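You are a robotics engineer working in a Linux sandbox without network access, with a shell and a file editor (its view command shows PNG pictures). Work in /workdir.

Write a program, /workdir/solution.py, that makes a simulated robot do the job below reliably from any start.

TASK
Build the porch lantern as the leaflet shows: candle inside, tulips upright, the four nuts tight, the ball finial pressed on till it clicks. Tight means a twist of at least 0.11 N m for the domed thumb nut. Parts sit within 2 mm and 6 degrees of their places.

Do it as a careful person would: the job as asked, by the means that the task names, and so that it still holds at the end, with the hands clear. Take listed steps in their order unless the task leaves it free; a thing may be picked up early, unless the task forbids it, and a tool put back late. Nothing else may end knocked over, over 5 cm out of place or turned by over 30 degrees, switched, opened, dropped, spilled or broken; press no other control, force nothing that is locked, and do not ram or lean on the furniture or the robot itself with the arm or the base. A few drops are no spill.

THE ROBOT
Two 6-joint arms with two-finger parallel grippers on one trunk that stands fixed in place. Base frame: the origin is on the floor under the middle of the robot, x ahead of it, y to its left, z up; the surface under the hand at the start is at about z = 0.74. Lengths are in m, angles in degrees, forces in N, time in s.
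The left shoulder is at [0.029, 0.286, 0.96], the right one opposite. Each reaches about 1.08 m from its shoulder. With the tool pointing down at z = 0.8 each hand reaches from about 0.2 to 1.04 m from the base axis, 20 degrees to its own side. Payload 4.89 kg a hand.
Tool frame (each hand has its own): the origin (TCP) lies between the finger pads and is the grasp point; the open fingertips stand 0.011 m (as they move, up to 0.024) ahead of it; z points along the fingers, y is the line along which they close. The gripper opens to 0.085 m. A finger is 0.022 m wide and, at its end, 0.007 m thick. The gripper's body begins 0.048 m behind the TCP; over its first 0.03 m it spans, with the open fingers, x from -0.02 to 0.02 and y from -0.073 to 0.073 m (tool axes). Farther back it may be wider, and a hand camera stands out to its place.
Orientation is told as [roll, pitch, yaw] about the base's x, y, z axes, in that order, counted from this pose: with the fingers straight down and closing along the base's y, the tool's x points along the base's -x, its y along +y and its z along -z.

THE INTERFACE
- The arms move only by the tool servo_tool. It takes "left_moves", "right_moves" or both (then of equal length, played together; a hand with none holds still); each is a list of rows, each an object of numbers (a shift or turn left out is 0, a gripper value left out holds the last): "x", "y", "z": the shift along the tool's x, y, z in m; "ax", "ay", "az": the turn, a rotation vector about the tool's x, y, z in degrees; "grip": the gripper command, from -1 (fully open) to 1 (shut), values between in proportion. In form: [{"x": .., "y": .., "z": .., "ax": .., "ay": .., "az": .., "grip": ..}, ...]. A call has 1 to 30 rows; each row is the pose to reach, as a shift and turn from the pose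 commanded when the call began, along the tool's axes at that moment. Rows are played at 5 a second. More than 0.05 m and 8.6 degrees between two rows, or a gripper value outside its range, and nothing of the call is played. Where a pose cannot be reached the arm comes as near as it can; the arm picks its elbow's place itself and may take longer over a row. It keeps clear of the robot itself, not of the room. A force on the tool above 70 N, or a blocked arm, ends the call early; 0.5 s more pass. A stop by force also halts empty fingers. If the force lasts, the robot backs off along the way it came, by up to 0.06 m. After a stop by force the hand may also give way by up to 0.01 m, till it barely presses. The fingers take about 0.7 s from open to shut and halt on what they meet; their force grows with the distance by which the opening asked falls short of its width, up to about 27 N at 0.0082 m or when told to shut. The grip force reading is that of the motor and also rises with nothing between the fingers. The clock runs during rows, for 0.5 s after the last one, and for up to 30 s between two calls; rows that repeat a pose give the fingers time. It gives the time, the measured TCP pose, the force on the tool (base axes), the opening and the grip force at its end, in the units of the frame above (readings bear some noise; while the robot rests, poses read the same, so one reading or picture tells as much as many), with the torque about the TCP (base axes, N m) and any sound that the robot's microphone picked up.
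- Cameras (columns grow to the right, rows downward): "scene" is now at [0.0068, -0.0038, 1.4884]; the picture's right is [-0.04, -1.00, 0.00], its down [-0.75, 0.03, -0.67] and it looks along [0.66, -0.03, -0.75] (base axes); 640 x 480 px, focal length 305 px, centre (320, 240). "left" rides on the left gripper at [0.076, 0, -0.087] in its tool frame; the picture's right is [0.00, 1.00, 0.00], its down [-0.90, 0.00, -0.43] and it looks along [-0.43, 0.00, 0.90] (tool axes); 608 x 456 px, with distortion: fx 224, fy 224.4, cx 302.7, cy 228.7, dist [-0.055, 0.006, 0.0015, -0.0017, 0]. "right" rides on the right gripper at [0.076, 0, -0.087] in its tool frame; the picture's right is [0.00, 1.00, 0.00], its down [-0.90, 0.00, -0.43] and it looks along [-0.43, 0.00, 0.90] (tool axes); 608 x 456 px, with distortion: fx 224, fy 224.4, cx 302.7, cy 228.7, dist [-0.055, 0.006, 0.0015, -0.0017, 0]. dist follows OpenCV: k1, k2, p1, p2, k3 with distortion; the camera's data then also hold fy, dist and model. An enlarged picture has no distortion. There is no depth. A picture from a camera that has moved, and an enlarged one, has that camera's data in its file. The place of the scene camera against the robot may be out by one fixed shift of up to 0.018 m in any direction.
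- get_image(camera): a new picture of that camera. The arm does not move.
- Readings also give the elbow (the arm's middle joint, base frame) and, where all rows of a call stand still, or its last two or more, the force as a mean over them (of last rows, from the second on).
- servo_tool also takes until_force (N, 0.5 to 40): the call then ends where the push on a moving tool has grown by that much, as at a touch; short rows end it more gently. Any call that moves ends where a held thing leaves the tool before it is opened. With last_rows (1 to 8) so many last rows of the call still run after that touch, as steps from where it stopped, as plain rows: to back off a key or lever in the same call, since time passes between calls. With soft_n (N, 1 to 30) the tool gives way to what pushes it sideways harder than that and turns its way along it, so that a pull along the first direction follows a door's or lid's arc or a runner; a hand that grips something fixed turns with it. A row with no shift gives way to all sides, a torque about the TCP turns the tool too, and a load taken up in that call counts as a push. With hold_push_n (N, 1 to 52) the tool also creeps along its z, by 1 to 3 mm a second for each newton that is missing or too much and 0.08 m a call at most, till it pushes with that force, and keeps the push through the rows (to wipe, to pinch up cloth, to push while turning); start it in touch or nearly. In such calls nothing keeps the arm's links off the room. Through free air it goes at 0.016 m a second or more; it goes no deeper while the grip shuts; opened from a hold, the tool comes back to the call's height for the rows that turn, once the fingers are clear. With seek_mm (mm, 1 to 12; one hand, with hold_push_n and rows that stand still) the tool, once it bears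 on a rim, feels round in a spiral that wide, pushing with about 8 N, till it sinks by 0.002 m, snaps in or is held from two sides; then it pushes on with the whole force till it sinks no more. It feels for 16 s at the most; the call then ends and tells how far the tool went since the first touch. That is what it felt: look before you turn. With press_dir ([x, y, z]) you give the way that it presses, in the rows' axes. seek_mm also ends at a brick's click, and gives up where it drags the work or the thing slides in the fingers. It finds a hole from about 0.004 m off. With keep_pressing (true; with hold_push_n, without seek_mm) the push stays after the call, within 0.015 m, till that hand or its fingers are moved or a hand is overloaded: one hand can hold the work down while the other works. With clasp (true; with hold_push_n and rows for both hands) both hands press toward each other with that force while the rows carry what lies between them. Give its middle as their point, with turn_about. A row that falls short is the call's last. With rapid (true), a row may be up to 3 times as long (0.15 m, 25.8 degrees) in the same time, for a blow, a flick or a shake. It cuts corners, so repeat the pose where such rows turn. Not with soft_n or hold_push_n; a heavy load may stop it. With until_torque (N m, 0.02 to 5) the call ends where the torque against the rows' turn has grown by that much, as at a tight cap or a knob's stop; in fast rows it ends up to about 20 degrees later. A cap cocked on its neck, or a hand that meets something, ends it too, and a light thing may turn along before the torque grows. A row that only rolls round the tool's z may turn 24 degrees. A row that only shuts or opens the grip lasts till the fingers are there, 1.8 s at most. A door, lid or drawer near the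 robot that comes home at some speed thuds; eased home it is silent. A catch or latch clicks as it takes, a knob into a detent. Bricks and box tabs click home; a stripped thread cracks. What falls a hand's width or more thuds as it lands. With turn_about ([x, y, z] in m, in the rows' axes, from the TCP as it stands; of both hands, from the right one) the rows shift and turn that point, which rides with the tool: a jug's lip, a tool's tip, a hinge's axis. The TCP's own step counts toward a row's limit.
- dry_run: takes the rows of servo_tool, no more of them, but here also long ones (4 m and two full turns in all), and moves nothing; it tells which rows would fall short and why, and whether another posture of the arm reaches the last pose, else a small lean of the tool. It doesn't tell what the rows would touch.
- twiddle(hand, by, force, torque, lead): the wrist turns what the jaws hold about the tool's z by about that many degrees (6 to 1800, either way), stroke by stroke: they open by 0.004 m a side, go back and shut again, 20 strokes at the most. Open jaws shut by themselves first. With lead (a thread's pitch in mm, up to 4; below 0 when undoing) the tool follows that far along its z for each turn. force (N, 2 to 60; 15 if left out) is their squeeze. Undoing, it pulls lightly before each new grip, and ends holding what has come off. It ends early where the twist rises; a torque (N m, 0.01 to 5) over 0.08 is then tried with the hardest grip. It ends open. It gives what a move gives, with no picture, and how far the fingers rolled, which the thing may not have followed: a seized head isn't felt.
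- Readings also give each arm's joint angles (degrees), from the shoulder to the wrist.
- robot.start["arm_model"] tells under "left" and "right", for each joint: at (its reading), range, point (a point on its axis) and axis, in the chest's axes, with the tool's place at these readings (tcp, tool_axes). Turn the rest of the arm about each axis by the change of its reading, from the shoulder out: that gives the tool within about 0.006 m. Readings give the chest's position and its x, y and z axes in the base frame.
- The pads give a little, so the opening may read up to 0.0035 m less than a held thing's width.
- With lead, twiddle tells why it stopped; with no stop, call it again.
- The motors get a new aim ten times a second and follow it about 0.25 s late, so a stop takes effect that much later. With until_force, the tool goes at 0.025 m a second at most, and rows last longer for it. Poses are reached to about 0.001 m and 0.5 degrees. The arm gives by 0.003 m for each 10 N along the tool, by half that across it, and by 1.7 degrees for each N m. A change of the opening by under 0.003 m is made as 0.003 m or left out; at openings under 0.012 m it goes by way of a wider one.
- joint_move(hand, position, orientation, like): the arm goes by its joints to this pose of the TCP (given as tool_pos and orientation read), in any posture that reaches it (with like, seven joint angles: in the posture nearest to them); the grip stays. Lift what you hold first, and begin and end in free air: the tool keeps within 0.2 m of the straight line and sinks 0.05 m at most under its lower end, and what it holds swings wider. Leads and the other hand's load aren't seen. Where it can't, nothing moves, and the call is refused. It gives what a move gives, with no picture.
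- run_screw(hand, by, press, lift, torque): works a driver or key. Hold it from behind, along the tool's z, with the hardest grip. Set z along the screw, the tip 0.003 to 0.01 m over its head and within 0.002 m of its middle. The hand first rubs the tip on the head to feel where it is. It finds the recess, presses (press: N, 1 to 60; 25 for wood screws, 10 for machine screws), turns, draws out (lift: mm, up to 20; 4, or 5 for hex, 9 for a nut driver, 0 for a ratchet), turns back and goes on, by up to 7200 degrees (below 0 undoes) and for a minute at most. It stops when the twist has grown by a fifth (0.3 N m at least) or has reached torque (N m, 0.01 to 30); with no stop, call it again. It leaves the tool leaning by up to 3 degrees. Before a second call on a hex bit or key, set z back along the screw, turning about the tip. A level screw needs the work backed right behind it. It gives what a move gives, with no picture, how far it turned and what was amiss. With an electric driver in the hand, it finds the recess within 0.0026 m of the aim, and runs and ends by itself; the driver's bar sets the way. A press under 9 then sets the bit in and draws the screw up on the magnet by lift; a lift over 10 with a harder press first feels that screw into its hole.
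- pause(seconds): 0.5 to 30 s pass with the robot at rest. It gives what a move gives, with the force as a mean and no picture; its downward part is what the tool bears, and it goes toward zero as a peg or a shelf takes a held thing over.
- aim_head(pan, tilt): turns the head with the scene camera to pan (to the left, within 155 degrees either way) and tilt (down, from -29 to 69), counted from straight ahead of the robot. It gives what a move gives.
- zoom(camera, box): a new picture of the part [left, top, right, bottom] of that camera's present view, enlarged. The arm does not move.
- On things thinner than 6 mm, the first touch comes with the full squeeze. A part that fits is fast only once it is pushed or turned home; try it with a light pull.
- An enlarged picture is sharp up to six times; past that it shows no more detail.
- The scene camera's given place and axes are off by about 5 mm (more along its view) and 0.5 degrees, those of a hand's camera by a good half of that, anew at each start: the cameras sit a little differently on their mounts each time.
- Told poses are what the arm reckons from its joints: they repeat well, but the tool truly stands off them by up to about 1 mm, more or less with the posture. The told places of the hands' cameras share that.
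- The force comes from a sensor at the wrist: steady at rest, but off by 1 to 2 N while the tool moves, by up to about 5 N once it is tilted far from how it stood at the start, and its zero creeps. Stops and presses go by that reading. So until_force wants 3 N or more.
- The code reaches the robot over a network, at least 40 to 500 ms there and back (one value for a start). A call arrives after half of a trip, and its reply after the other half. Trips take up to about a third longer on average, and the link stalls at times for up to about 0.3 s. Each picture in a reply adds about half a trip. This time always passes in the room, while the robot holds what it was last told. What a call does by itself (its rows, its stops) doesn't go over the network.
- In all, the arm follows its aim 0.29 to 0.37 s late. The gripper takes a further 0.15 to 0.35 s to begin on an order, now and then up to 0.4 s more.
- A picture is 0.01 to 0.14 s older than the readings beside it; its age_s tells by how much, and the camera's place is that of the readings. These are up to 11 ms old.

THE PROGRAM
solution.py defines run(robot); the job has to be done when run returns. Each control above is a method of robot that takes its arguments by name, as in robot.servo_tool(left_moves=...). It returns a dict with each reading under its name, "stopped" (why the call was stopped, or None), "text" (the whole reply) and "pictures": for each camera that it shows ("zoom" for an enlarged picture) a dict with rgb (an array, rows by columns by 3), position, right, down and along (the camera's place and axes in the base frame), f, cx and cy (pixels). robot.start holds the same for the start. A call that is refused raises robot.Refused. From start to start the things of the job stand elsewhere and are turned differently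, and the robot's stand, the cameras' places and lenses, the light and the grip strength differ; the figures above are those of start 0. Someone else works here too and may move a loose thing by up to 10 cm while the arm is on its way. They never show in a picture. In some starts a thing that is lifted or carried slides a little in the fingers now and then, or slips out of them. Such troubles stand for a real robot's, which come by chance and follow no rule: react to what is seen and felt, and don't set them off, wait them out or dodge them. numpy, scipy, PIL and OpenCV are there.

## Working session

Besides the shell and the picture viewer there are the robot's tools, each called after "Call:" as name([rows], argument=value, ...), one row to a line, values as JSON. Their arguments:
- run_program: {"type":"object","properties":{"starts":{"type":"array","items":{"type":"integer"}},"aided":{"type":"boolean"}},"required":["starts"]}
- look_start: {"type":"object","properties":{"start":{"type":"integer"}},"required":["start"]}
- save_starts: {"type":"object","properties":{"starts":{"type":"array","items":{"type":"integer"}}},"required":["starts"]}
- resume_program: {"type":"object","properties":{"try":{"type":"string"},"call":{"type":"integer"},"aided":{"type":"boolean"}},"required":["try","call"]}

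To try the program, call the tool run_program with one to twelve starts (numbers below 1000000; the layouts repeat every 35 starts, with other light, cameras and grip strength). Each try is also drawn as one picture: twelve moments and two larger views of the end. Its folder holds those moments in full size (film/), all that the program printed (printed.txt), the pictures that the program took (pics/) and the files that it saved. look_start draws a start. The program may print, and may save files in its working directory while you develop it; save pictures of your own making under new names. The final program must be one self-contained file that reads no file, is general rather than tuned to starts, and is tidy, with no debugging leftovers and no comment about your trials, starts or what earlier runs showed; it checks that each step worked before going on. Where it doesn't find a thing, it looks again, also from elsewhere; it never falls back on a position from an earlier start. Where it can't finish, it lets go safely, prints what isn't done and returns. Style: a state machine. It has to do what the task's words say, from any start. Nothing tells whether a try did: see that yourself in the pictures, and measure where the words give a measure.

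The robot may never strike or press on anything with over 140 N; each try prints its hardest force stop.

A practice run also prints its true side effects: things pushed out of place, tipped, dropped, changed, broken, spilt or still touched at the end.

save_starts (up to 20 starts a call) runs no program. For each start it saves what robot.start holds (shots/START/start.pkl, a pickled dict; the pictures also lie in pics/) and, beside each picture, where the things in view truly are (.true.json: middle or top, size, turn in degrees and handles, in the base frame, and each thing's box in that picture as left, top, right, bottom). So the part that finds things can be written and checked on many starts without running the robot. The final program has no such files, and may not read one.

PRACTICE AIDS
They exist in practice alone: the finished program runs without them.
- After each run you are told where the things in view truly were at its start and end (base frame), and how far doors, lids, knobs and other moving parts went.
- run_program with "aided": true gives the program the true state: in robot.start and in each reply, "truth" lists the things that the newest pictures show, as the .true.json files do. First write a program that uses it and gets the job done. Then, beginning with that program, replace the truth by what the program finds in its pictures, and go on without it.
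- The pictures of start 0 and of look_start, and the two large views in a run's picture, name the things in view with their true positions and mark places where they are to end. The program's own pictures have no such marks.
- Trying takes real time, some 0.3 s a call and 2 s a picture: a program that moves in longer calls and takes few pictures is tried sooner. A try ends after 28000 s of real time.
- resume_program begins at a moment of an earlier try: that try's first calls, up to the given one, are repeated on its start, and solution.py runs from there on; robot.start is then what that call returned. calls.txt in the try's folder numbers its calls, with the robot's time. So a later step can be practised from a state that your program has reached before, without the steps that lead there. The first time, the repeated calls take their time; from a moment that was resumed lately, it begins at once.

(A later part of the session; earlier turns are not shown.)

```bash
cd /workdir; cat src/e_bench.py
```

```text
# ---------------------------------------------------------------- what stands where

TABLE_GUESS = 741.0
KIT = {FRAME: 1, PANEL: 4, POST: 4, ROOF: 1, CANDLE: 1, HOLDER: 1, FINIAL: 1, NUT: 4}
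SMALL = (NUT, FINIAL)
STANDS = {POST: POST_PEG, PANEL: PANEL_RACK, FRAME: FRAME_RESTS}
LYING = {FINIAL: 83.5, ROOF: 131.0}     # the tilt of a part that lies on its side, where that isn't 90
ON_BALL = 100.0                 # tilted further than this, the finial stands on its ball
SURE, PLAUSIBLE = 0.6, 0.42     # merits of a fit

# Seen from the mat: the table, the walls on the left and behind, and the cabinet on the left wall.
TABLE_FRONT = -200.0
ROOM = [box((TABLE_FRONT - 30, 600), (-900, 720), (-60, -MAT_THICKNESS)), box((-1200, 600), (715, 900), (-60, 1200)),
        box((570, 700), (-1200, 900), (-60, 1200)), box((-860, -435), (562, 720), (240, 560))]
UNSEEN = box((-220, 220), (-450, 450), (0, ROD_TOP + 10))


@dataclass(eq=False)
class Thing:
    shape: Shape
    T: np.ndarray

    @property
    def middle(self):
        return apply(self.T, self.shape.middle)

    @property
    def tilt(self):
        return angle_between(self.T[:3, 2], Z)

    @property
    def square_tilt(self):
        """The nearest tilt in which it could rest with nothing to lean on."""
        if self.shape is FINIAL and self.tilt > ON_BALL:
            return self.tilt
        return min((0.0, LYING.get(self.shape, 90.0), 180.0), key=lambda tilt: abs(tilt - self.tilt))

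    @property
    def heading(self):
        """Which way it is tilted."""
        return math.degrees(math.atan2(self.T[1, 2], self.T[0, 2]))

    @property
    def bottom(self):
        return float(apply(self.T, self.shape.corners)[:, 2].min())

    @property
    def top(self):
        return float(apply(self.T, self.shape.corners)[:, 2].max())


def resting(shape, tilt, heading, spin=0.0, lift=0.0):
    """The part tipped by `tilt` toward `heading`, with its middle over the origin and its bottom at `lift`."""
    axes = turn(Z, heading) @ turn(Y, tilt) @ turn(Z, spin)
    T = pose(-axes @ shape.middle, axes)
    return shifted(T, (lift - Thing(shape, T).bottom) * Z)


def stances(shape, fallen):
    """The ways in which a part may rest: as laid out or, after a fall, also lying or leaning on something."""
    lying = LYING.get(shape, 90.0)
    if shape in SMALL:
        out = [resting(shape, lying, h) for h in range(0, 360, 20)] + [resting(shape, 0, 0)]
        return out + [resting(shape, tilt, h) for tilt in (120, 150) for h in range(0, 360, 30) if shape is FINIAL]
    period, step = min(shape.spin, 180 if shape is PANEL else 90), 15 if shape is POST else 5
    lifts = (0, 12) if shape is FRAME else (0,)
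    out = [resting(shape, 0, h, lift=lift) for h in range(0, max(period, 1), step) for lift in lifts]
    if fallen and shape in (POST, PANEL):
        out += [resting(shape, tilt, h, 90 * (shape is PANEL)) for tilt in (90, 80, 70, 58, 45, 30, 15)
                for h in range(0, 180 if tilt == 90 else 360, 6)]
    elif fallen and shape is FRAME:
        out += [resting(shape, tilt, h, spin) for tilt in (9, 20) for h in range(0, 360, 45)
                for spin in range(0, 90, 6)]
    elif fallen:
        out += [resting(shape, lying, h) for h in range(0, 360, 15)]
        out += [resting(shape, 22, h, spin) for h in range(0, 360, 45) for spin in range(0, max(shape.spin, 1), 15)]
    return out


def grid(xs, ys, step):
    return np.mgrid[xs[0]:xs[1] + 1:step, ys[0]:ys[1] + 1:step, 0:1].reshape(3, -1).T.astype(float)


def end_over_end(shape, T):
    """The pose turned upside down about the part's middle; a post looks the same after it."""
    R = turn(unit(X + Y), 180)
    return T @ pose(shape.middle - R @ shape.middle, R)


def look_alikes(shape, T):
    """Other poses that a rough search can't tell from this one."""
    if shape is POST:
        return [T @ level(0, 0, 0, a) for a in (90, 180, 270)]
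    return [end_over_end(shape, T)] if shape in (NUT, HOLDER) and Thing(shape, T).tilt > 40 else []


def tumbled(shape, T):
    """Poses about the same middle that a part may have if it has rolled or leans on something."""
    if shape in SMALL:
        ways = [(0, 0), (180, 0)] + [(tilt, h) for tilt in (30, 150) for h in range(0, 360, 60)]
        ways += [(tilt, h) for tilt in (60, 90, 120) for h in range(0, 360, 36)]
        turned = [turn(Z, h) @ turn(Y, tilt) for tilt, h in ways]
    else:
        turned = [turn(axis, 20) @ T[:3, :3] for axis in circle(1, 0, count=8) if shape not in STANDS]
    return [pose(apply(T, shape.middle) - axes @ shape.middle, axes) for axes in turned]


def best_of(fits):
    return max(fits, key=lambda f: f.merit, default=Fit(None))


def step_for(shape):
    """How finely a search has to comb the bench for a part."""
    return 3 if shape in SMALL or shape in (POST, PANEL) else 5


def unspun(shape, T):
    """A round part's pose with its y axis level."""
    if shape.spin or abs(T[2, 2]) > 0.9999:
        return T
    across = unit(np.cross(Z, T[:3, 2]))
    return pose(T[:3, 3], np.column_stack([np.cross(across, T[:3, 2]), across, T[:3, 2]]))


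class Bench:
    def __init__(self):
        self.mat = None
        self.leaflet = None
        self.fixtures = []
        self.base = None
        self.fitted = []        # Things with their poses in the base's frame
        self.loose = []
        self.lost = []          # Things that are no longer where they were last seen
        self.surveyed = False

    def on_mat(self, points, margin=0.0):
        return (np.abs(apply(inverse(self.mat), points)[..., :2]) < np.array(MAT_HALF) - margin).all(axis=-1)

    def floor(self, points, margin=0.0):
        return self.mat[2, 3] - MAT_THICKNESS * ~self.on_mat(points, margin)

    def on_floor(self, points):
        return np.c_[points[:, :2], self.floor(points)]

    def everywhere(self, step, beyond=80):
        x, y = np.array(MAT_HALF) + beyond
        return self.on_floor(apply(self.mat, grid((-x, x), (-y, y), step)))

    def around(self, point, radius, step):
        return self.on_floor(point + grid((-radius, radius), (-radius, radius), step))

    def on_table(self, points):
        return apply(inverse(self.mat), points)[..., 0] > TABLE_FRONT

    def on_ledges(self, places):
        """Those of the places that lie under the base's plate or the loose frame, raised to their tops."""
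        ledges = [(self.base, PLATE)] + [(t.T, FRAME_THICKNESS) for t in self.loose if t.shape is FRAME]
        under = lambda T: np.abs(apply(inverse(T), places)[:, :2]).max(axis=1) < 67
        return np.concatenate([places[under(T)] * (1, 1, 0) + (T[2, 3] + height) * Z for T, height in ledges])

    def lantern(self):
        """The base with all that is on it, as one shape."""
        shape = Shape("base", "wood", 90)
        shape.add(BASE, np.eye(4))
        shape.filling = BASE.filling
        for thing in self.fitted:
            shape.add(thing.shape, thing.T)
        return shape

    def lantern_parts(self):
        if self.base is None:
            return []
        return [(BASE.solids, self.base)] + [(t.shape.solids, self.base @ t.T) for t in self.fitted]

    def surroundings(self, without=None):
        """Everything off the lantern, but for the bench's top."""
        leaflet = [] if self.leaflet is None else [(LEAFLET.solids, self.leaflet)]
        return self.fixtures + leaflet + [(t.shape.solids, t.T) for t in self.loose if t is not without]

    def things(self, without=None):
        return self.surroundings(without) + self.lantern_parts()

    def room(self):
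        """The mat, the table, the walls and the robot's plinth; before the survey also wherever the kit may be."""
        return [(MAT.solids + ROOM + ([] if self.surveyed else [UNSEEN]), self.mat), (PLINTH, np.eye(4))]

    def screens(self, without=None):
        return [(solids, T, 0.5) for solids, T in self.things(without)]

    def skyline(self):
        """The height that nothing of the kit reaches over."""
        return max([self.base[2, 3] + ROD_TOP] + [Thing(t.shape, self.base @ t.T).top for t in self.fitted])

    def crowded(self):
        """The small parts that lie close to the lantern."""
        return [thing for thing in self.loose if thing.shape in SMALL
                and BASE.solids[0].distance(apply(inverse(self.base), thing.middle[None]))[0] < 55]

    def room_at(self, spots, thing, edges=True):
        """How far spots are from all other things and, if asked, from the mat's and the table's edges."""
        spots, room = self.on_floor(spots), np.full(len(spots), 200.0)
        for solids, T in self.things(thing):
            for solid, height in itertools.product(solids, (5, 40)):
                room = np.minimum(room, solid.distance(apply(inverse(T), spots + height * Z)))
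        local = apply(inverse(self.mat), spots)[:, :2]
        brink = np.minimum(np.abs((np.abs(local) - MAT_HALF).max(axis=1)), local[:, 0] - TABLE_FRONT)
        return np.minimum(room, brink) if edges else room

    def free_spots(self, thing, tilt):
        """Spots on the mat with room round them for a part with the given tilt, the handiest first."""
        radius = np.linalg.norm(apply(resting(thing.shape, tilt, 0), thing.shape.corners)[:, :2], axis=1).max()
        spots = self.everywhere(15, -30 - radius / 2)
        room = self.room_at(spots, thing, False) - radius
        worth = np.where(room > 4, np.minimum(room, 55) - 0.03 * np.linalg.norm(spots - thing.middle, axis=1), -np.inf)
        out = []
        while len(out) < 8 and worth.max() > -np.inf:
            out.append(spots[np.argmax(worth)])
            worth[np.linalg.norm(spots - out[-1], axis=1) < 50] = -np.inf
        return out

    def missing(self, shape):
        return KIT[shape] - sum(t.shape is shape for t in self.loose + self.fitted)

    def is_free(self, shape, T, without=None):
        middle = apply(T, shape.middle)
        twins = [t for t in self.loose if t.shape is shape and t is not without]
        if any(norm(t.middle - middle) < shape.radius / 3 for t in twins):
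            return False
        others = [(solids, P) for solids, P in self.things(without) if solids not in STANDS.values()]
        return Bodies([(shape.solids, T)]).clearance(Bodies(others), 0, -3.5) > -3.5

    def may_lean(self, thing, known):
        return self.room_at(thing.middle[None], known)[0] < thing.shape.radius

    def doubt(self, thing, known):
        """What speaks against a pose that was fitted without regard to the bench."""
        corners = apply(thing.T, thing.shape.corners)
        sunk = np.max(self.floor(corners, 3) - corners[:, 2])
        askew = 0 if self.may_lean(thing, known) else abs(thing.tilt - thing.square_tilt)
        return np.interp(sunk, (2.5, 4.5), (0.1, 0.3)) + np.interp(askew, (3, 30), (0, 0.3))

    def is_resting(self, shape, T, fallen):
        thing = Thing(shape, T)
        height, most = thing.bottom - self.floor(thing.middle), 16 if shape is FRAME else 11
        if fallen and Bodies([(shape.solids, T)]).clearance(Bodies(self.things()), 4) < 4:
            most = 28
        return self.on_table(thing.middle) and -4 - MAT_THICKNESS * (thing.tilt > 5) < height < most

    def rests(self, shape, T):
        """The poses near T in which a part rests squarely or leans off the mat's edge, each with its slack in tilt."""
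        thing = Thing(shape, T)
        tilt = thing.square_tilt
        axes = swing(T[:3, 2], turn(Z, thing.heading) @ turn(Y, tilt) @ Z) @ T[:3, :3]
        if shape.spin and 0 < tilt < 180:
            axes = axes @ turn(Z, wrap(signed_angle(axes[:, 1], np.cross(Z, axes[:, 2]), axes[:, 2]), 90))

        def landed(axes, floor):
            P = pose(thing.middle - axes @ shape.middle, axes)
            return shifted(P, (floor - Thing(shape, P).bottom) * Z)

        top, corners = self.mat[2, 3], apply(landed(axes, 0), shape.corners)
        feet, out = corners[corners[:, 2] < 1.5], []
        slack = 12.0 if shape is FINIAL and tilt > ON_BALL else 0.1
        if self.on_mat(thing.middle, -4):
            out.append((landed(axes, top + 12 * (shape is FRAME and thing.bottom > top + 6)), slack))
        if not self.on_mat(feet, 3).any():
            out.append((landed(axes, top - MAT_THICKNESS), slack))
        local = apply(inverse(self.mat), thing.middle)
        side = int(np.argmax(np.abs(local[:2]) - MAT_HALF))
        outward = np.sign(local[side]) * self.mat[:3, side]
        beyond = (feet - self.mat[:3, 3]) @ outward - MAT_HALF[side]
        if beyond.min() < 10 and beyond.max() > max(MAT_THICKNESS, -0.4 * beyond.min()):
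            lean = min(math.degrees(math.asin(MAT_THICKNESS / beyond.max())), 30.0)
            P = landed(turn(cross(Z, outward), lean) @ axes, top - MAT_THICKNESS)
            crown = (T - P)[:3, 2] * shape.middle[2] * (1, 1, 0)
            out += [(shifted(P, side * crown), 4.0) for side in ((0, 1, -1) if norm(crown) > 2 else (0,))]
        return out

    def refine(self, views, shape, T, known=None):
        """The best fit near a rough pose; resting on the bench is likelier than leaning on something else."""
        others = self.screens(known)

        def rested(P, slack, reach):
            foot = shape.corners[np.argmin(apply(P, shape.corners)[:, 2])] if slack > 1 else None
            return fit(views, shape, P, (6, 6, 0.15, slack, slack, 10), reach, others, foot)

        def attempt(guess, reach):
            slack = (6, 6, 4, 3, 3, 6) if shape.radius > 55 else (6, 6, 5, 9, 9, 12)
            free = fit(views, shape, guess, slack, reach, others)
            free.score -= self.doubt(Thing(shape, free.T), known)
            fits = [rested(*rest, reach) for P in (guess, free.T) for rest in self.rests(shape, P)]
            if self.is_free(shape, free.T, known):
                fits = [f for f in fits if self.is_free(shape, f.T, known)]
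            return best_of([free] + fits)

        best = attempt(T, 3.0)
        if best.merit > 0.25:
            rival = best_of(attempt(P, 1.0 if shape is POST else 3.0) for P in look_alikes(shape, best.T))
            best = rival if rival.merit > best.merit + (0.08 if known and shape is not POST else 0) else best
        best.T = unspun(shape, best.T)
        return best

    def examine(self, views, thing):
        """The best fit of a known part in close views, whichever way it may be tilted."""
        shape, others = thing.shape, self.screens(thing)
        best = self.refine(views, shape, thing.T, thing)
        if shape is FINIAL or self.may_lean(Thing(shape, best.T), thing):
            rough = best_of(fit(views, shape, P, (6, 6, 4, 20, 20, 20), 4.0, others) for P in tumbled(shape, best.T))
            if rough.merit > best.merit + 0.08:
                rival = self.refine(views, shape, rough.T, thing)
                best = rival if rival.merit > best.merit + 0.06 else best
        return best

    def sightings(self, views, shape, places, step, wanted, fallen):
        """Fits of a shape that could be real parts and aren't known yet, the best first."""
        screens, places = self.screens(), places[self.on_table(places)]
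        if fallen:
            places = np.concatenate([places, self.on_ledges(places)])
        for solids, T in self.things():
            for solid in solids if solids not in STANDS.values() else ():
                places = places[solid.distance(apply(inverse(T), places + (24 if fallen else 8) * Z)) > -1]
        rough = scan(views, shape, stances(shape, fallen), places, step, 3 * wanted + 4 + 5 * fallen, screens)
        fits = [fit(views, shape, T, (6, 6, 3, 1, 1, 8), step + 1.0, screens) for T in rough]
        fits = [f for f in sorted(fits, key=lambda f: -f.merit) if f.merit > 0.2 and self.is_free(shape, f.T)]
        good = []
        for first in fits:
            near = [f for f in good if norm(apply(f.T, shape.middle) - apply(first.T, shape.middle)) < 9]
            if len(good) < 2 * wanted + 2 and len(near) < 2 and all(gap(f.T, first.T)[1] > 20 for f in near):
                good.append(self.refine(views, shape, first.T))
        good = [f for f in good if f.merit > PLAUSIBLE and (f.count > 50 or shape in SMALL)]
        return sorted((f for f in good if self.is_resting(shape, f.T, fallen)), key=lambda f: -f.merit)

    def search(self, views, shape, places, fallen=False, least=PLAUSIBLE):
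        """Adds the missing parts of a shape that the views show with at least some merit."""
        wanted = self.missing(shape)
        for best in self.sightings(views, shape, places, step_for(shape), wanted, fallen) if wanted and views else ():
            if self.missing(shape) and best.merit > least and self.is_free(shape, best.T) \
                    and not self.is_other_kind(views, shape, best):
                self.add(shape, best.T)
                note("found a", shape.name, self.loose[-1].middle.round(1), "tilt", self.loose[-1].tilt, "merit", best.merit)
                keep(views if fallen else [], [(shape, best.T)], self.screens(self.loose[-1]))

    def add(self, shape, T):
        thing = Thing(shape, T)
        self.loose.append(thing)
        if not self.surveyed and shape in STANDS:
            along_mat = pose(T[:3, 3], self.mat[:3, :3])
            self.fixtures.append((STANDS[shape], along_mat if shape is FRAME else T))
        return thing

    def lose(self, thing):
        if thing in self.loose:
            self.loose.remove(thing)
        self.lost.append(thing)

    def verify(self, views):
        """Finds the lantern anew, and gives up the places of loose parts that the views don't bear out."""
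        for thing in list(self.loose):
            best = fit(views, thing.shape, thing.T, (3, 3, 0.5, 1, 1, 5), 4.0, self.screens(thing))
            note("verify", thing.shape.name, thing.middle, best.score, best.colour, best.count)
            if best.count >= 25 and best.merit < PLAUSIBLE:
                log(f"the {thing.shape.name} is gone from its place")
                self.lose(thing)
            elif best.count >= 25 and gap(best.T, thing.T)[0] > 2:
                thing.T = best.T
        if any(view.inside(view.project(apply(self.base, (0, 0, PLATE)))[0], 60) for view in views):
            best = self.fit_lantern(views, 6.0)
            found = best.T if best.score > 0.5 else self.search_base(views, self.around(self.base[:3, 3], 130, 6), 6)
            if found is not None:
                self.place_base(found)

    def fit_lantern(self, views, reach, cover=()):
        screens = [(solids, T, 0.5) for solids, T in self.surroundings()] + list(cover)
        lantern = self.lantern()
        best = fit(views, lantern, self.base, (reach, reach, 0.1, 0.02, 0.02, reach), reach, screens)
        note("lantern", desc(inverse(self.base) @ best.T), best.score, best.colour, best.count)
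        keep(views, [(lantern, best.T)], screens)
        return best

    def place_base(self, T, point=np.zeros(3)):
        """Takes over a fit of the lantern, made level without shifting the given point of it sideways."""
        base = level(0, 0, self.mat[2, 3], yaw_of(self.base) + wrap(yaw_of(T) - yaw_of(self.base), 90))
        point = apply(base, point)
        self.base = shifted(base, (T[:3, 3] + swing(Z, T[:3, 2]) @ (point - base[:3, 3]) - point) * (1, 1, 0))

    def is_other_kind(self, views, shape, best):
        """Nuts and the finial are alike from afar."""
        other = {NUT: FINIAL, FINIAL: NUT}.get(shape)
        if other is None or not self.missing(other):
            return False
        rivals = self.sightings(views, other, self.around(apply(best.T, shape.middle), 10, 2), 2, 1, False)
        return best_of(rivals).merit > best.merit + 0.03

    def search_base(self, views, places, step):
        shape = self.lantern()
        rough = scan(views, shape, stances(shape, False), places, step, 6)
        best = best_of(fit(views, shape, T, (8, 8, 6, 0.1, 0.1, 5), step + 2.0) for T in rough)
        return best.T if best.merit > PLAUSIBLE else None

    def find_leaflet(self, views):
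        turned = [level(70, 0, 0, yaw_of(self.mat) + yaw) for yaw in range(-24, 25, 4)]
        places = apply(self.mat, grid((80, 320), (-250, 250), 12) - MAT_THICKNESS * Z)
        best = best_of(fit(views, LEAFLET, T, (30, 30, 8, 0.5, 0.5, 8), 20)
                       for T in scan(views, LEAFLET, turned, places, 12, 8))
        note("leaflet", desc(inverse(self.mat) @ best.T) if best.score else None, best.score, best.colour)
        keep(views, [(LEAFLET, best.T)])
        self.leaflet = best.T if best.score > 0.25 else self.leaflet

    def refine_mat(self, views):
        """Corrects the head camera's rough idea of the mat, and of the leaflet with it."""
        turned = [level(0, 0, 0, yaw_of(self.mat) + yaw) for yaw in range(-4, 5, 2)]
        rough = scan(views, MAT, turned, self.mat[:3, 3] + grid((-70, 70), (-70, 70), 7), 7, 3)
        best = best_of(fit(views, MAT, T, (20, 20, 0.1, 0.01, 0.01, 3), 10) for T in rough + [self.mat])
        if best.merit < 0.25:
            raise Trouble("the mat's edges are not in sight")
        if self.leaflet is not None:
            self.leaflet = best.T @ inverse(self.mat) @ self.leaflet
        self.mat = best.T
```

```bash
cd /workdir; cat src/f_station.py src/b_shapes.py
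```

```text
# ---------------------------------------------------------------- looking round

def around(thing, margin):
    """Points that frame a part with a margin."""
    corners = apply(thing.T, thing.shape.corners)
    return corners + margin * unit(corners - thing.middle)


class Station:
    """Both arms at the bench: they keep out of each other's way and keep track of what is there."""

    def __init__(self, robot):
        self.readings = dict(robot.start)
        self.arms = [Arm(robot, self.readings, side) for side in ("left", "right")]
        self.bench = Bench()
        self.first_picture = robot.start["pictures"]["scene"]

    def other(self, arm):
        return self.arms[1 - self.arms.index(arm)]

    def obstacles(self, arm, without=None):
        return Bodies(self.bench.things(without) + self.bench.room() + self.other(arm).parts(self.other(arm).T))

    def travel(self, arm, goal):
        if not arm.travel(goal, self.obstacles(arm)):
            raise Trouble(f"no clear way for the {arm.side} arm")

    def try_travel(self, arm, goal):
        """Goes to a pose if there is room at it and a clear way to it."""
        obstacles = self.obstacles(arm)
        return not arm.shuns(goal) and arm.fits([goal], obstacles, 14.0) and arm.travel(goal, obstacles)

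    def unbar(self):
        for arm in self.arms:
            arm.barred.clear()

    def park(self, arm):
        """Puts a hand high at its own end of the mat."""
        if arm.home is None:
            room, (_, middle, top) = Bodies(self.bench.room()), self.bench.mat[:3, 3]
            places = itertools.product((450, 400, 350, 300), (480, 560, 640), (330, 380))
            poses = (pose((x, middle + arm.sign * aside, top + height), upright(0)) for aside, x, height in places)
            arm.home = next((T for T in poses if arm.fits([T], room, 40.0)), arm.T)
        if gap(arm.T, arm.home)[0] > 10:
            self.travel(arm, arm.home)

    def employ(self, arm):
        self.park(self.other(arm))
        return arm

    def nearer_first(self, point):
        return sorted(self.arms, key=lambda arm: -arm.sign * point[1])

    def find_mat(self):
        """Roughly finds the mat with the head's camera, and then the leaflet."""
        picture, bench, head = self.first_picture, self.bench, self.arms[0]
        for pan, tilt in ((0, 50), (-15, 45), (15, 45), (0, 35), (0, 62), (0, 48)):
            view = View(picture)
            rough = scan([view], MAT, [level(0, 0, 0, yaw) for yaw in range(-15, 16, 3)],
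                         grid((250, 900), (-300, 300), 12) + (TABLE_GUESS + MAT_THICKNESS) * Z, 12, 3)
            best = best_of(fit([view], MAT, T, (30, 30, 0.1, 0.01, 0.01, 5), 20) for T in rough)
            if best.merit > 0.25:
                bench.mat = best.T
                return self.find_leaflet(view, lens_of(picture))
            head.call("aim_head", pan=pan, tilt=tilt)
            picture = head.call("get_image", camera="scene")["pictures"]["scene"]
        raise Trouble("the mat is not in sight")

    def find_leaflet(self, view, lens):
        """Looks for it behind the mat: in the head's view, and again more closely with the arms out of the way."""
        bench, cast = self.bench, view.balance(self.bench.everywhere(10, -30))
        bench.find_leaflet([view])
        for arm in self.arms:
            self.park(arm)
        area = apply(bench.mat, [(x, y, z) for x, z in ((140, 0), (400, 290)) for y in (-380, 380)])
        bench.find_leaflet([View(zoom_on(self.arms[0], "scene", lens, view.T, area), cast=cast)])

    def overhead(self, arm, spot, half=(205, 150), height=290.0, yaws=(0, 40, -40, 90, -90)):
        """A picture of a patch of the bench from above; None if the hand can't get there."""
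        for lean, yaw in itertools.product((0, 15, 30, -20), yaws):
            axes = arm.leaning(spot, upright(yaw_of(self.bench.mat) + yaw), lean)
            if self.try_travel(arm, pose(spot - axes @ (0.15 * height, 0, height), axes)):
                return arm.look(spot + rectangle(*half, 0) @ self.bench.mat[:3, :3].T)
        return None

    def find_base(self, arm):
        bench = self.bench
        for offset in ((0, 0), (-40, 90), (-40, -90), (-40, 220), (-40, -220)):
            view = self.overhead(arm, apply(bench.mat, (*offset, 0)), (230, 200), 330.0)
            if view:
                arm.cast = view.balance(bench.everywhere(10, -30))
                note("cast", arm.side, 100 * arm.cast)
                places = bench.around(apply(bench.mat, (*offset, 0)), 200, 6)
                found = bench.search_base([view], places, 6)
                if found is not None:
                    bench.base = found
                    return view
        raise Trouble("the base is not in sight")

    def calibrate_camera(self, arm):
        """Measures how the camera sits on the hand, by looking at the base from all round."""
        bench = self.bench
        views = [self.find_base(self.employ(arm))]
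        plate = apply(bench.base, (0, 0, 50))
        for yaw, tilt in ((0, 0), (-70, 25), (-140, 0), (-70, -20), (0, 25), (70, -20), (140, 0), (70, 25)):
            for share, lean, distance in itertools.product((1, 0), (0, 15, 30), (205, 250)):
                axes = arm.leaning(plate, upright(arm.sign * yaw) @ turn(Y, tilt * share), lean)
                if self.try_travel(arm, pose(plate - distance * axes[:, 2], axes)):
                    views.append(arm.look(apply(bench.base, BASE.corners * (1.25, 1.25, 1.05))))
                    break
        correction, base = calibrate(views, BASE, bench.base, arm.correction)
        if correction is None:
            raise Trouble(f"the {arm.side} camera could not be calibrated")
        arm.correction, arm.calibrated = correction, True
        note("calibrated", arm.side, desc(correction), desc(base))
        bench.base = level(*base[:3, 3], yaw_of(base))
        bench.mat[2, 3] = bench.base[2, 3]

    def survey(self):
        """Finds the whole kit."""
        bench, views = self.bench, []
        for arm in self.arms:
            if not arm.calibrated:
                self.calibrate_camera(arm)
            for x, y in ((35, 95), (-25, 280)):
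                views.append(self.overhead(self.employ(arm), apply(bench.mat, (x, arm.sign * y, 0)), (235, 150)))
        views = [view for view in views if view]
        bench.refine_mat(views)
        for shape in KIT:
            places = bench.everywhere(step_for(shape), -15 if shape in (FRAME, PANEL, POST) else 80)
            bench.search(views, shape, places)
        bench.surveyed = True

    def peer(self, arm, thing, unlike):
        """A close picture of a part, as free of cover as can be and from another side than `unlike`; or none."""
        points, screens, options = apply(thing.T, thing.shape.filling), self.bench.screens(thing), []
        for yaw, lean in itertools.product(range(-150, 151, 30), (0, 20, -20)):
            axes = arm.leaning(thing.middle, upright(yaw_of(self.bench.mat) + yaw), lean)
            distance = (self.bench.skyline() + 45 - thing.middle[2]) / -axes[2, 2]
            goal = pose(thing.middle - axes @ (-5, 0, distance), axes)
            eye = apply(goal @ arm.mount, np.zeros(3))
            worth = -6 * hidden_from(eye, points, screens).mean() + min(abs(wrap(yaw - unlike)), 80) / 80
            options.append((worth - abs(lean) / 30 - abs(wrap(yaw - unlike)) / 400 - abs(yaw) / 400, goal))
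        for _, goal in sorted(options, key=lambda option: -option[0]):
            if self.try_travel(arm, goal):
                return [arm.look(around(thing, 25))]
        return []

    def overviews(self, spot, half, yaws):
        """Pictures of a patch of the bench with the hand turned different ways, by whichever arm gets there."""
        for arm in self.nearer_first(spot):
            spread = [np.array(self.bench.mat[:3, :3] @ turn(Z, yaw) @ X) * 40 for yaw in yaws]
            views = [self.overhead(self.employ(arm), spot + aside, (half, half), yaws=(yaw, yaw + 40, yaw - 40))
                     for yaw, aside in zip(yaws, spread)]
            if any(views):
                return [view for view in views if view]
        return []

    def measure(self, views, thing):
        """Finds a loose part's exact pose, and returns the views that count: only the last if it has moved since."""
        best = self.bench.examine(views[-1:], thing)
        if len(views) > 1 and best.merit > PLAUSIBLE:
            both = self.bench.examine(views, thing)
            best, views = (both, views) if both.merit > best.merit - 0.15 else (best, views[-1:])
        note("measure", thing.shape.name, desc(best.T), best.score, best.colour, best.count)
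        keep(views[-1:], [(thing.shape, best.T)], self.bench.screens(thing))
        if best.merit < PLAUSIBLE:
            self.bench.lose(thing)
            raise Trouble(f"the {thing.shape.name} is not where it was")
        thing.T = best.T
        return views

    def measure_held(self, arm, view=None):
        """Finds how the part sits between the fingers: about as it was taken, unless it has slid down in them."""
        shape, screens = arm.held.shape, self.bench.screens()
        view = view or arm.look(around(Thing(shape, arm.T @ arm.held.T), 14))
        expected, pivot, axes = view.tool @ arm.taken, inverse(arm.taken)[:3, 3], view.tool[:3, :3]
        tight, wide = (0.5, 0.6, 0.4, 0.4, min(0.8, 35 / shape.radius), 0.6), (1.2, 0.6, 3, 0.6, 4, 0.6)
        firm = fit([view], shape, expected, tight, 2.0, screens, pivot, axes)
        slid = best_of(fit([view], shape, shifted(expected, -drop * Z), wide, 3.0, screens, pivot, axes)
                       for drop in range(-2, min(36, round(2 * shape.radius)), 4))
        best = slid if slid.merit > firm.merit + (0.06 if slid.T[2, 3] < firm.T[2, 3] else 0.2) else firm
        note("held", "SLID" if best is slid else "", desc(inverse(view.tool) @ best.T @ inverse(arm.taken)), best.score, best.colour, best.count, firm.merit, slid.merit)
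        keep([view], [(shape, best.T)], screens)
        if best.merit < 0.3:
            raise Trouble(f"the {shape.name} is not in the hand as it was")
        arm.held.T = inverse(view.tool) @ best.T
        if best is slid and gap(best.T, expected)[0] > 2.5:
            arm.taken = arm.held.T

    def measure_both(self, arm, mouth):
        """Finds the held part and the lantern from the same standpoint; `mouth` is where they are to meet."""
        bench, held = self.bench, Thing(arm.held.shape, arm.T @ arm.held.T)
        views = [arm.look(np.r_[around(held, 12), apply(bench.base, mouth) + circle(20, 0)]),
                 arm.look(around(Thing(bench.lantern(), bench.base), 10))]
        self.measure_held(arm, views[0])
        best = bench.fit_lantern(views, 4.0, [(held.shape.solids, arm.T @ arm.held.T, 1.0)])
        if best.score < 0.45:
            raise Trouble("the lantern is not where it was")
        bench.place_base(best.T, mouth)

    def find_lantern(self, arm, slot):
        """Brings the lantern's place up to date, after a part was put in a slot."""
        bench = self.bench
        view = arm.look(around(Thing(bench.lantern(), bench.base), 25))
        best = bench.fit_lantern([view], 5.0, [(slot.shape.solids, bench.base @ slot.T, 2.0)])
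        if best.score < 0.45:
            best = Fit(bench.search_base([view], bench.around(bench.base[:3, 3], 60, 4), 4))
        if best.T is None:
            raise Trouble("the lantern is not where it was")
        bench.place_base(best.T, slot.T[:3, 3])
        return view

    def measure_fitted(self, arm, slot):
        """Fits a part that was let go at its place."""
        bench, shape, view = self.bench, slot.shape, self.find_lantern(arm, slot)
        others, seat = [(solids, T, 0.0) for solids, T in bench.lantern_parts()], bench.base @ slot.T
        seated = fit([view], shape, seat, (1, 1, 1, 1, 1, 2), 3.0, others)
        raised = best_of(fit([view], shape, shifted(seat, lift * Z), (2, 2, 3, 3, 3, 3), 3.0, others)
                         for lift in (4, 8, 12, 16))
        best = raised if raised.merit > seated.merit + 0.1 else seated
        note("fitted", shape.name, desc(inverse(seat) @ best.T), best.score, best.colour, best.count, seated.merit, raised.merit)
        keep([view], [(shape, best.T)], others)
        return best
# ---------------------------------------------------------------- the parts of the kit

class Shape:
    """Edges, outlines and convex bodies of a part; its origin is the middle of its foot, z is up."""

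    def __init__(self, name, colour, spin, shade=1.0):
        self.name = name
        self.colour = colour
        self.spin = spin        # the turn about z after which it looks the same; 0 if round
        self.shade = shade      # how much a change of brightness counts as an edge
        self.points, self.tangents = np.zeros((0, 3)), np.zeros((0, 3))
        self.flanks, self.balls, self.solids = [], [], []

    def edge(self, points, tangents):
        self.points = np.r_[self.points, points]
        self.tangents = np.r_[self.tangents, np.broadcast_to(unit(tangents), points.shape)]

    def line(self, a, b, step):
        a, b = np.array(a, float), np.array(b, float)
        count = max(1, round(norm(b - a) / step))
        self.edge(a + np.outer((np.arange(count) + 0.5) / count, b - a), b - a)

    def loop(self, corners, step):
        for a, b in zip(corners, np.roll(corners, -1, axis=0)):
            self.line(a, b, step)

    def struts(self, lower, upper, step):
        for a, b in zip(lower, upper):
            self.line(a, b, step)

    def ring(self, r, z, count, centre=(0, 0)):
        self.edge(circle(r, z, centre, count), np.cross(Z, circle(1, 0, count=count)))

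    def drum(self, r0, z0, r1, z1, count, centre=(0, 0)):
        """A cylinder or cone: a body with `count` samples on each side of its outline."""
        share = (np.arange(count) + 0.5) / max(count, 1)
        for s in share:
            self.flanks.append((*centre, r0 + s * (r1 - r0), z0 + s * (z1 - z0), r1 - r0, z1 - z0))
        self.solids.append(Solid(np.r_[circle(r0, z0, centre), circle(r1, z1, centre)]))

    def ball(self, r, z):
        self.balls.append((r, z))
        rings = [circle(r * np.cos(a), z + r * np.sin(a), count=10) for a in np.radians([-75, -38, 0, 38, 75])]
        self.solids.append(Solid(np.concatenate(rings)))

    def samples(self, eye):
        """Points and tangents on all edges and on the outline as seen from the eye."""
        points, tangents = [self.points], [self.tangents]
        if self.flanks:
            cx, cy, r, z, dr, dz = np.array(self.flanks).T
            reach = np.maximum(np.hypot(eye[0] - cx, eye[1] - cy), 1e-6)
            cosine = (r + dr / dz * (eye[2] - z)) / reach
            for side in (-1, 1):
                a = np.arctan2(eye[1] - cy, eye[0] - cx) + side * np.arccos(np.clip(cosine, -1, 1))
                seen = np.abs(cosine) < 0.98
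                points.append(np.c_[cx + r * np.cos(a), cy + r * np.sin(a), z][seen])
                tangents.append(unit(np.c_[dr * np.cos(a), dr * np.sin(a), dz])[seen])
        for r, z in self.balls:
            ray = eye - z * Z
            axes, ring = swing(Z, ray), circle(1, 0, count=36)
            near = r * r / norm(ray)
            points.append(z * Z + (ring * np.sqrt(r * r - near * near) + near * Z) @ axes.T)
            tangents.append(np.cross(Z, ring) @ axes.T)
        return np.concatenate(points), np.concatenate(tangents)

    def add(self, other, T):
        """Takes in another part that stands upright at T."""
        self.edge(apply(T, other.points), other.tangents @ T[:3, :3].T)
        for cx, cy, r, z, dr, dz in other.flanks:
            self.flanks.append((*apply(T, (cx, cy, 0))[:2], r, z + T[2, 3], dr, dz))
        self.solids += [Solid(apply(T, solid.corners)) for solid in other.solids]

    @cached_property
    def filling(self):
        """Points spread through the part's volume."""
        low, high = self.corners.min(axis=0), self.corners.max(axis=0)
        points = low + (high - low) * (np.outer(np.arange(1, 2000), (0.8191725, 0.6710436, 0.5497005)) % 1)
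        return points[np.min([solid.distance(points) for solid in self.solids], axis=0) < -0.5][:60]

    @cached_property
    def corners(self):
        return np.concatenate([solid.corners for solid in self.solids])

    @cached_property
    def middle(self):
        return (self.corners.min(axis=0) + self.corners.max(axis=0)) / 2

    @cached_property
    def radius(self):
        return float(np.linalg.norm(self.corners - self.middle, axis=1).max())


MAT_HALF, MAT_THICKNESS = (154.5, 380.0), 8.0
RODS = rectangle(50, 50, 0)[:, :2]
PLATE, RECESS, ROD_TOP = 21.2, 3.0, 158.0
POST_LENGTH, PANEL_HEIGHT, FRAME_THICKNESS = 120.0, 116.0, 10.0


def make_base():
    s = Shape("base", "wood", 90)
    s.loop(rectangle(66.85, 66.85, PLATE), 5)
    s.loop(rectangle(67, 67, 3), 10)
    s.ring(22.85, PLATE, 28)
    s.solids.append(box((-67, 67), (-67, 67), (0, PLATE)))
    for rod in RODS:
        s.loop(rectangle(11.55, 11.55, PLATE, rod), 8)
        s.drum(2.4, PLATE, 2.4, ROD_TOP - 1, 16, rod)
    return s


def make_holder():
    s = Shape("holder", "brass", 0, shade=0.5)
    s.ring(21.9, 17.7, 48)
    s.ring(20.3, 17.7, 24)
    s.ring(21.9, 0.7, 48)
    s.drum(21.9, 0, 21.9, 17.7, 5)
    return s


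def make_candle():
    s = Shape("candle", "wax", 0)
    s.ring(19, 1, 40)
    s.ring(19, 43, 40)
    s.ring(17.1, 45, 24)
    s.drum(19, 1, 19, 43, 12)
    s.drum(19, 43, 17.1, 45, 0)
    s.drum(3.6, 45, 3, 63, 0)
    return s


def make_post():
    """Its grooves open toward -x and -y."""
    s = Shape("post", "walnut", 360)
    h, g, d = 10.85, 3.1, 5.8
    for k, z, step in ((10.6, POST_LENGTH, 1.7), (h, 0.4, 2.7)):
        section = np.array([(k, k), (-k, k), (-k, g), (-d, g), (-d, -g), (-k, -g), (-k, -k),
                            (-g, -k), (-g, -d), (g, -d), (g, -k), (k, -k)])
        s.loop(np.c_[section, np.full(len(section), z)], step)
    s.ring(3.1, POST_LENGTH, 12)
    s.struts(rectangle(h, h, 0), rectangle(h, h, POST_LENGTH), 7)
    s.solids.append(box((-h, h), (-h, h), (0.4, POST_LENGTH)))
    return s


def make_panel():
    """Its faces look along y."""
    s = Shape("panel", "wood", 180)
    s.loop(rectangle(43.5, 2.6, PANEL_HEIGHT), 3)
    s.loop(rectangle(43.5, 2.6, 0), 6)
    s.struts(rectangle(43.5, 2.6, 0), rectangle(43.5, 2.6, PANEL_HEIGHT), 7)
    s.solids.append(box((-43.5, 43.5), (-2.6, 2.6), (0, PANEL_HEIGHT)))
    return s


def make_frame():
    s = Shape("frame", "wood", 90)
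    s.loop(rectangle(66.85, 66.85, FRAME_THICKNESS), 5)
    s.loop(rectangle(32, 32, FRAME_THICKNESS), 5)
    s.loop(rectangle(67, 67, 0), 10)
    s.loop(rectangle(32, 32, 0), 10)
    for rod in RODS:
        s.ring(3.2, FRAME_THICKNESS, 10, rod)
    for side in ((32, 67), (-67, -32)):
        s.solids += [box(side, (-67, 67), (0, FRAME_THICKNESS)), box((-67, 67), side, (0, FRAME_THICKNESS))]
    return s


def make_nut():
    s = Shape("nut", "brass", 0, shade=0.25)
    s.ring(8.1, 0, 32)
    s.ring(8.1, 14.5, 16)
    s.ring(5.9, 18.9, 28)
    s.drum(8.1, 0, 8.1, 14.5, 12)
    s.drum(7.3, 14.5, 5.9, 18.9, 4)
    s.drum(5.0, 18.9, 1.0, 20.6, 0)
    return s


def make_roof():
    s = Shape("roof", "green", 90)
    s.loop(rectangle(38.9, 38.9, 8), 4)
    s.loop(rectangle(38.9, 38.9, 12.2), 4)
    s.struts(rectangle(38.9, 38.9, 12.2), rectangle(10.9, 10.9, 39.2), 6)
    s.ring(8.95, 53.2, 24)
    s.drum(8.95, 39.2, 8.95, 53.2, 5)
    s.drum(2.9, 53.2, 2.9, 62, 4)
    s.solids.append(Solid(np.r_[rectangle(38.9, 38.9, 8), rectangle(38.9, 38.9, 12.2), rectangle(10.9, 10.9, 39.2)]))
    s.solids.append(box((-31.3, 31.3), (-31.3, 31.3), (0, 8)))
    return s


def make_finial():
    s = Shape("finial", "brass", 0, shade=0.25)
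    s.ring(8.4, 0, 32)
    s.ring(8.4, 9.3, 16)
    s.drum(8.4, 0, 8.4, 9.3, 8)
    s.ball(10.5, 18.5)
    return s


def make_mat():
    """Its origin is the middle of its top."""
    s = Shape("mat", "blue", 180, shade=0.3)
    s.loop(rectangle(*MAT_HALF, 0), 12)
    s.solids.append(box((-MAT_HALF[0], MAT_HALF[0]), (-MAT_HALF[1], MAT_HALF[1]), (-MAT_THICKNESS, 0)))
    return s


def make_leaflet():
    """A tent card with a printed grid; its origin is the middle of its front edge."""
    s = Shape("leaflet", "paper", 360)
    face = np.array([(0, 210, 0), (148.5, 210, 257), (148.5, -210, 257), (0, -210, 0)], float)
    s.loop(face, 12)
    up = unit(face[1] - face[0])
    for height in (92.5, 180.5, 267):
        s.line(height * up - 200 * Y, height * up + 200 * Y, 12)
    for aside in (-101, -1, 99):
        s.line(92.5 * up + aside * Y, 267 * up + aside * Y, 8)
    s.solids.append(Solid(np.r_[face, face + 6 * X]))
    return s


MAT, LEAFLET = make_mat(), make_leaflet()
PANEL_RACK = [box((-35.5, 35.5), side, (0, 15.5)) for side in ((-11.5, -3), (3, 11.5))]
POST_PEG = [box((-3, 3), (-3, 3), (0, 16))]
FRAME_RESTS = [box(side, (-40.5, 40.5), (-12, 0)) for side in ((-60.5, -49.5), (49.5, 60.5))]
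BASE, HOLDER, CANDLE, POST, PANEL = make_base(), make_holder(), make_candle(), make_post(), make_panel()
FRAME, NUT, ROOF, FINIAL = make_frame(), make_nut(), make_roof(), make_finial()
```

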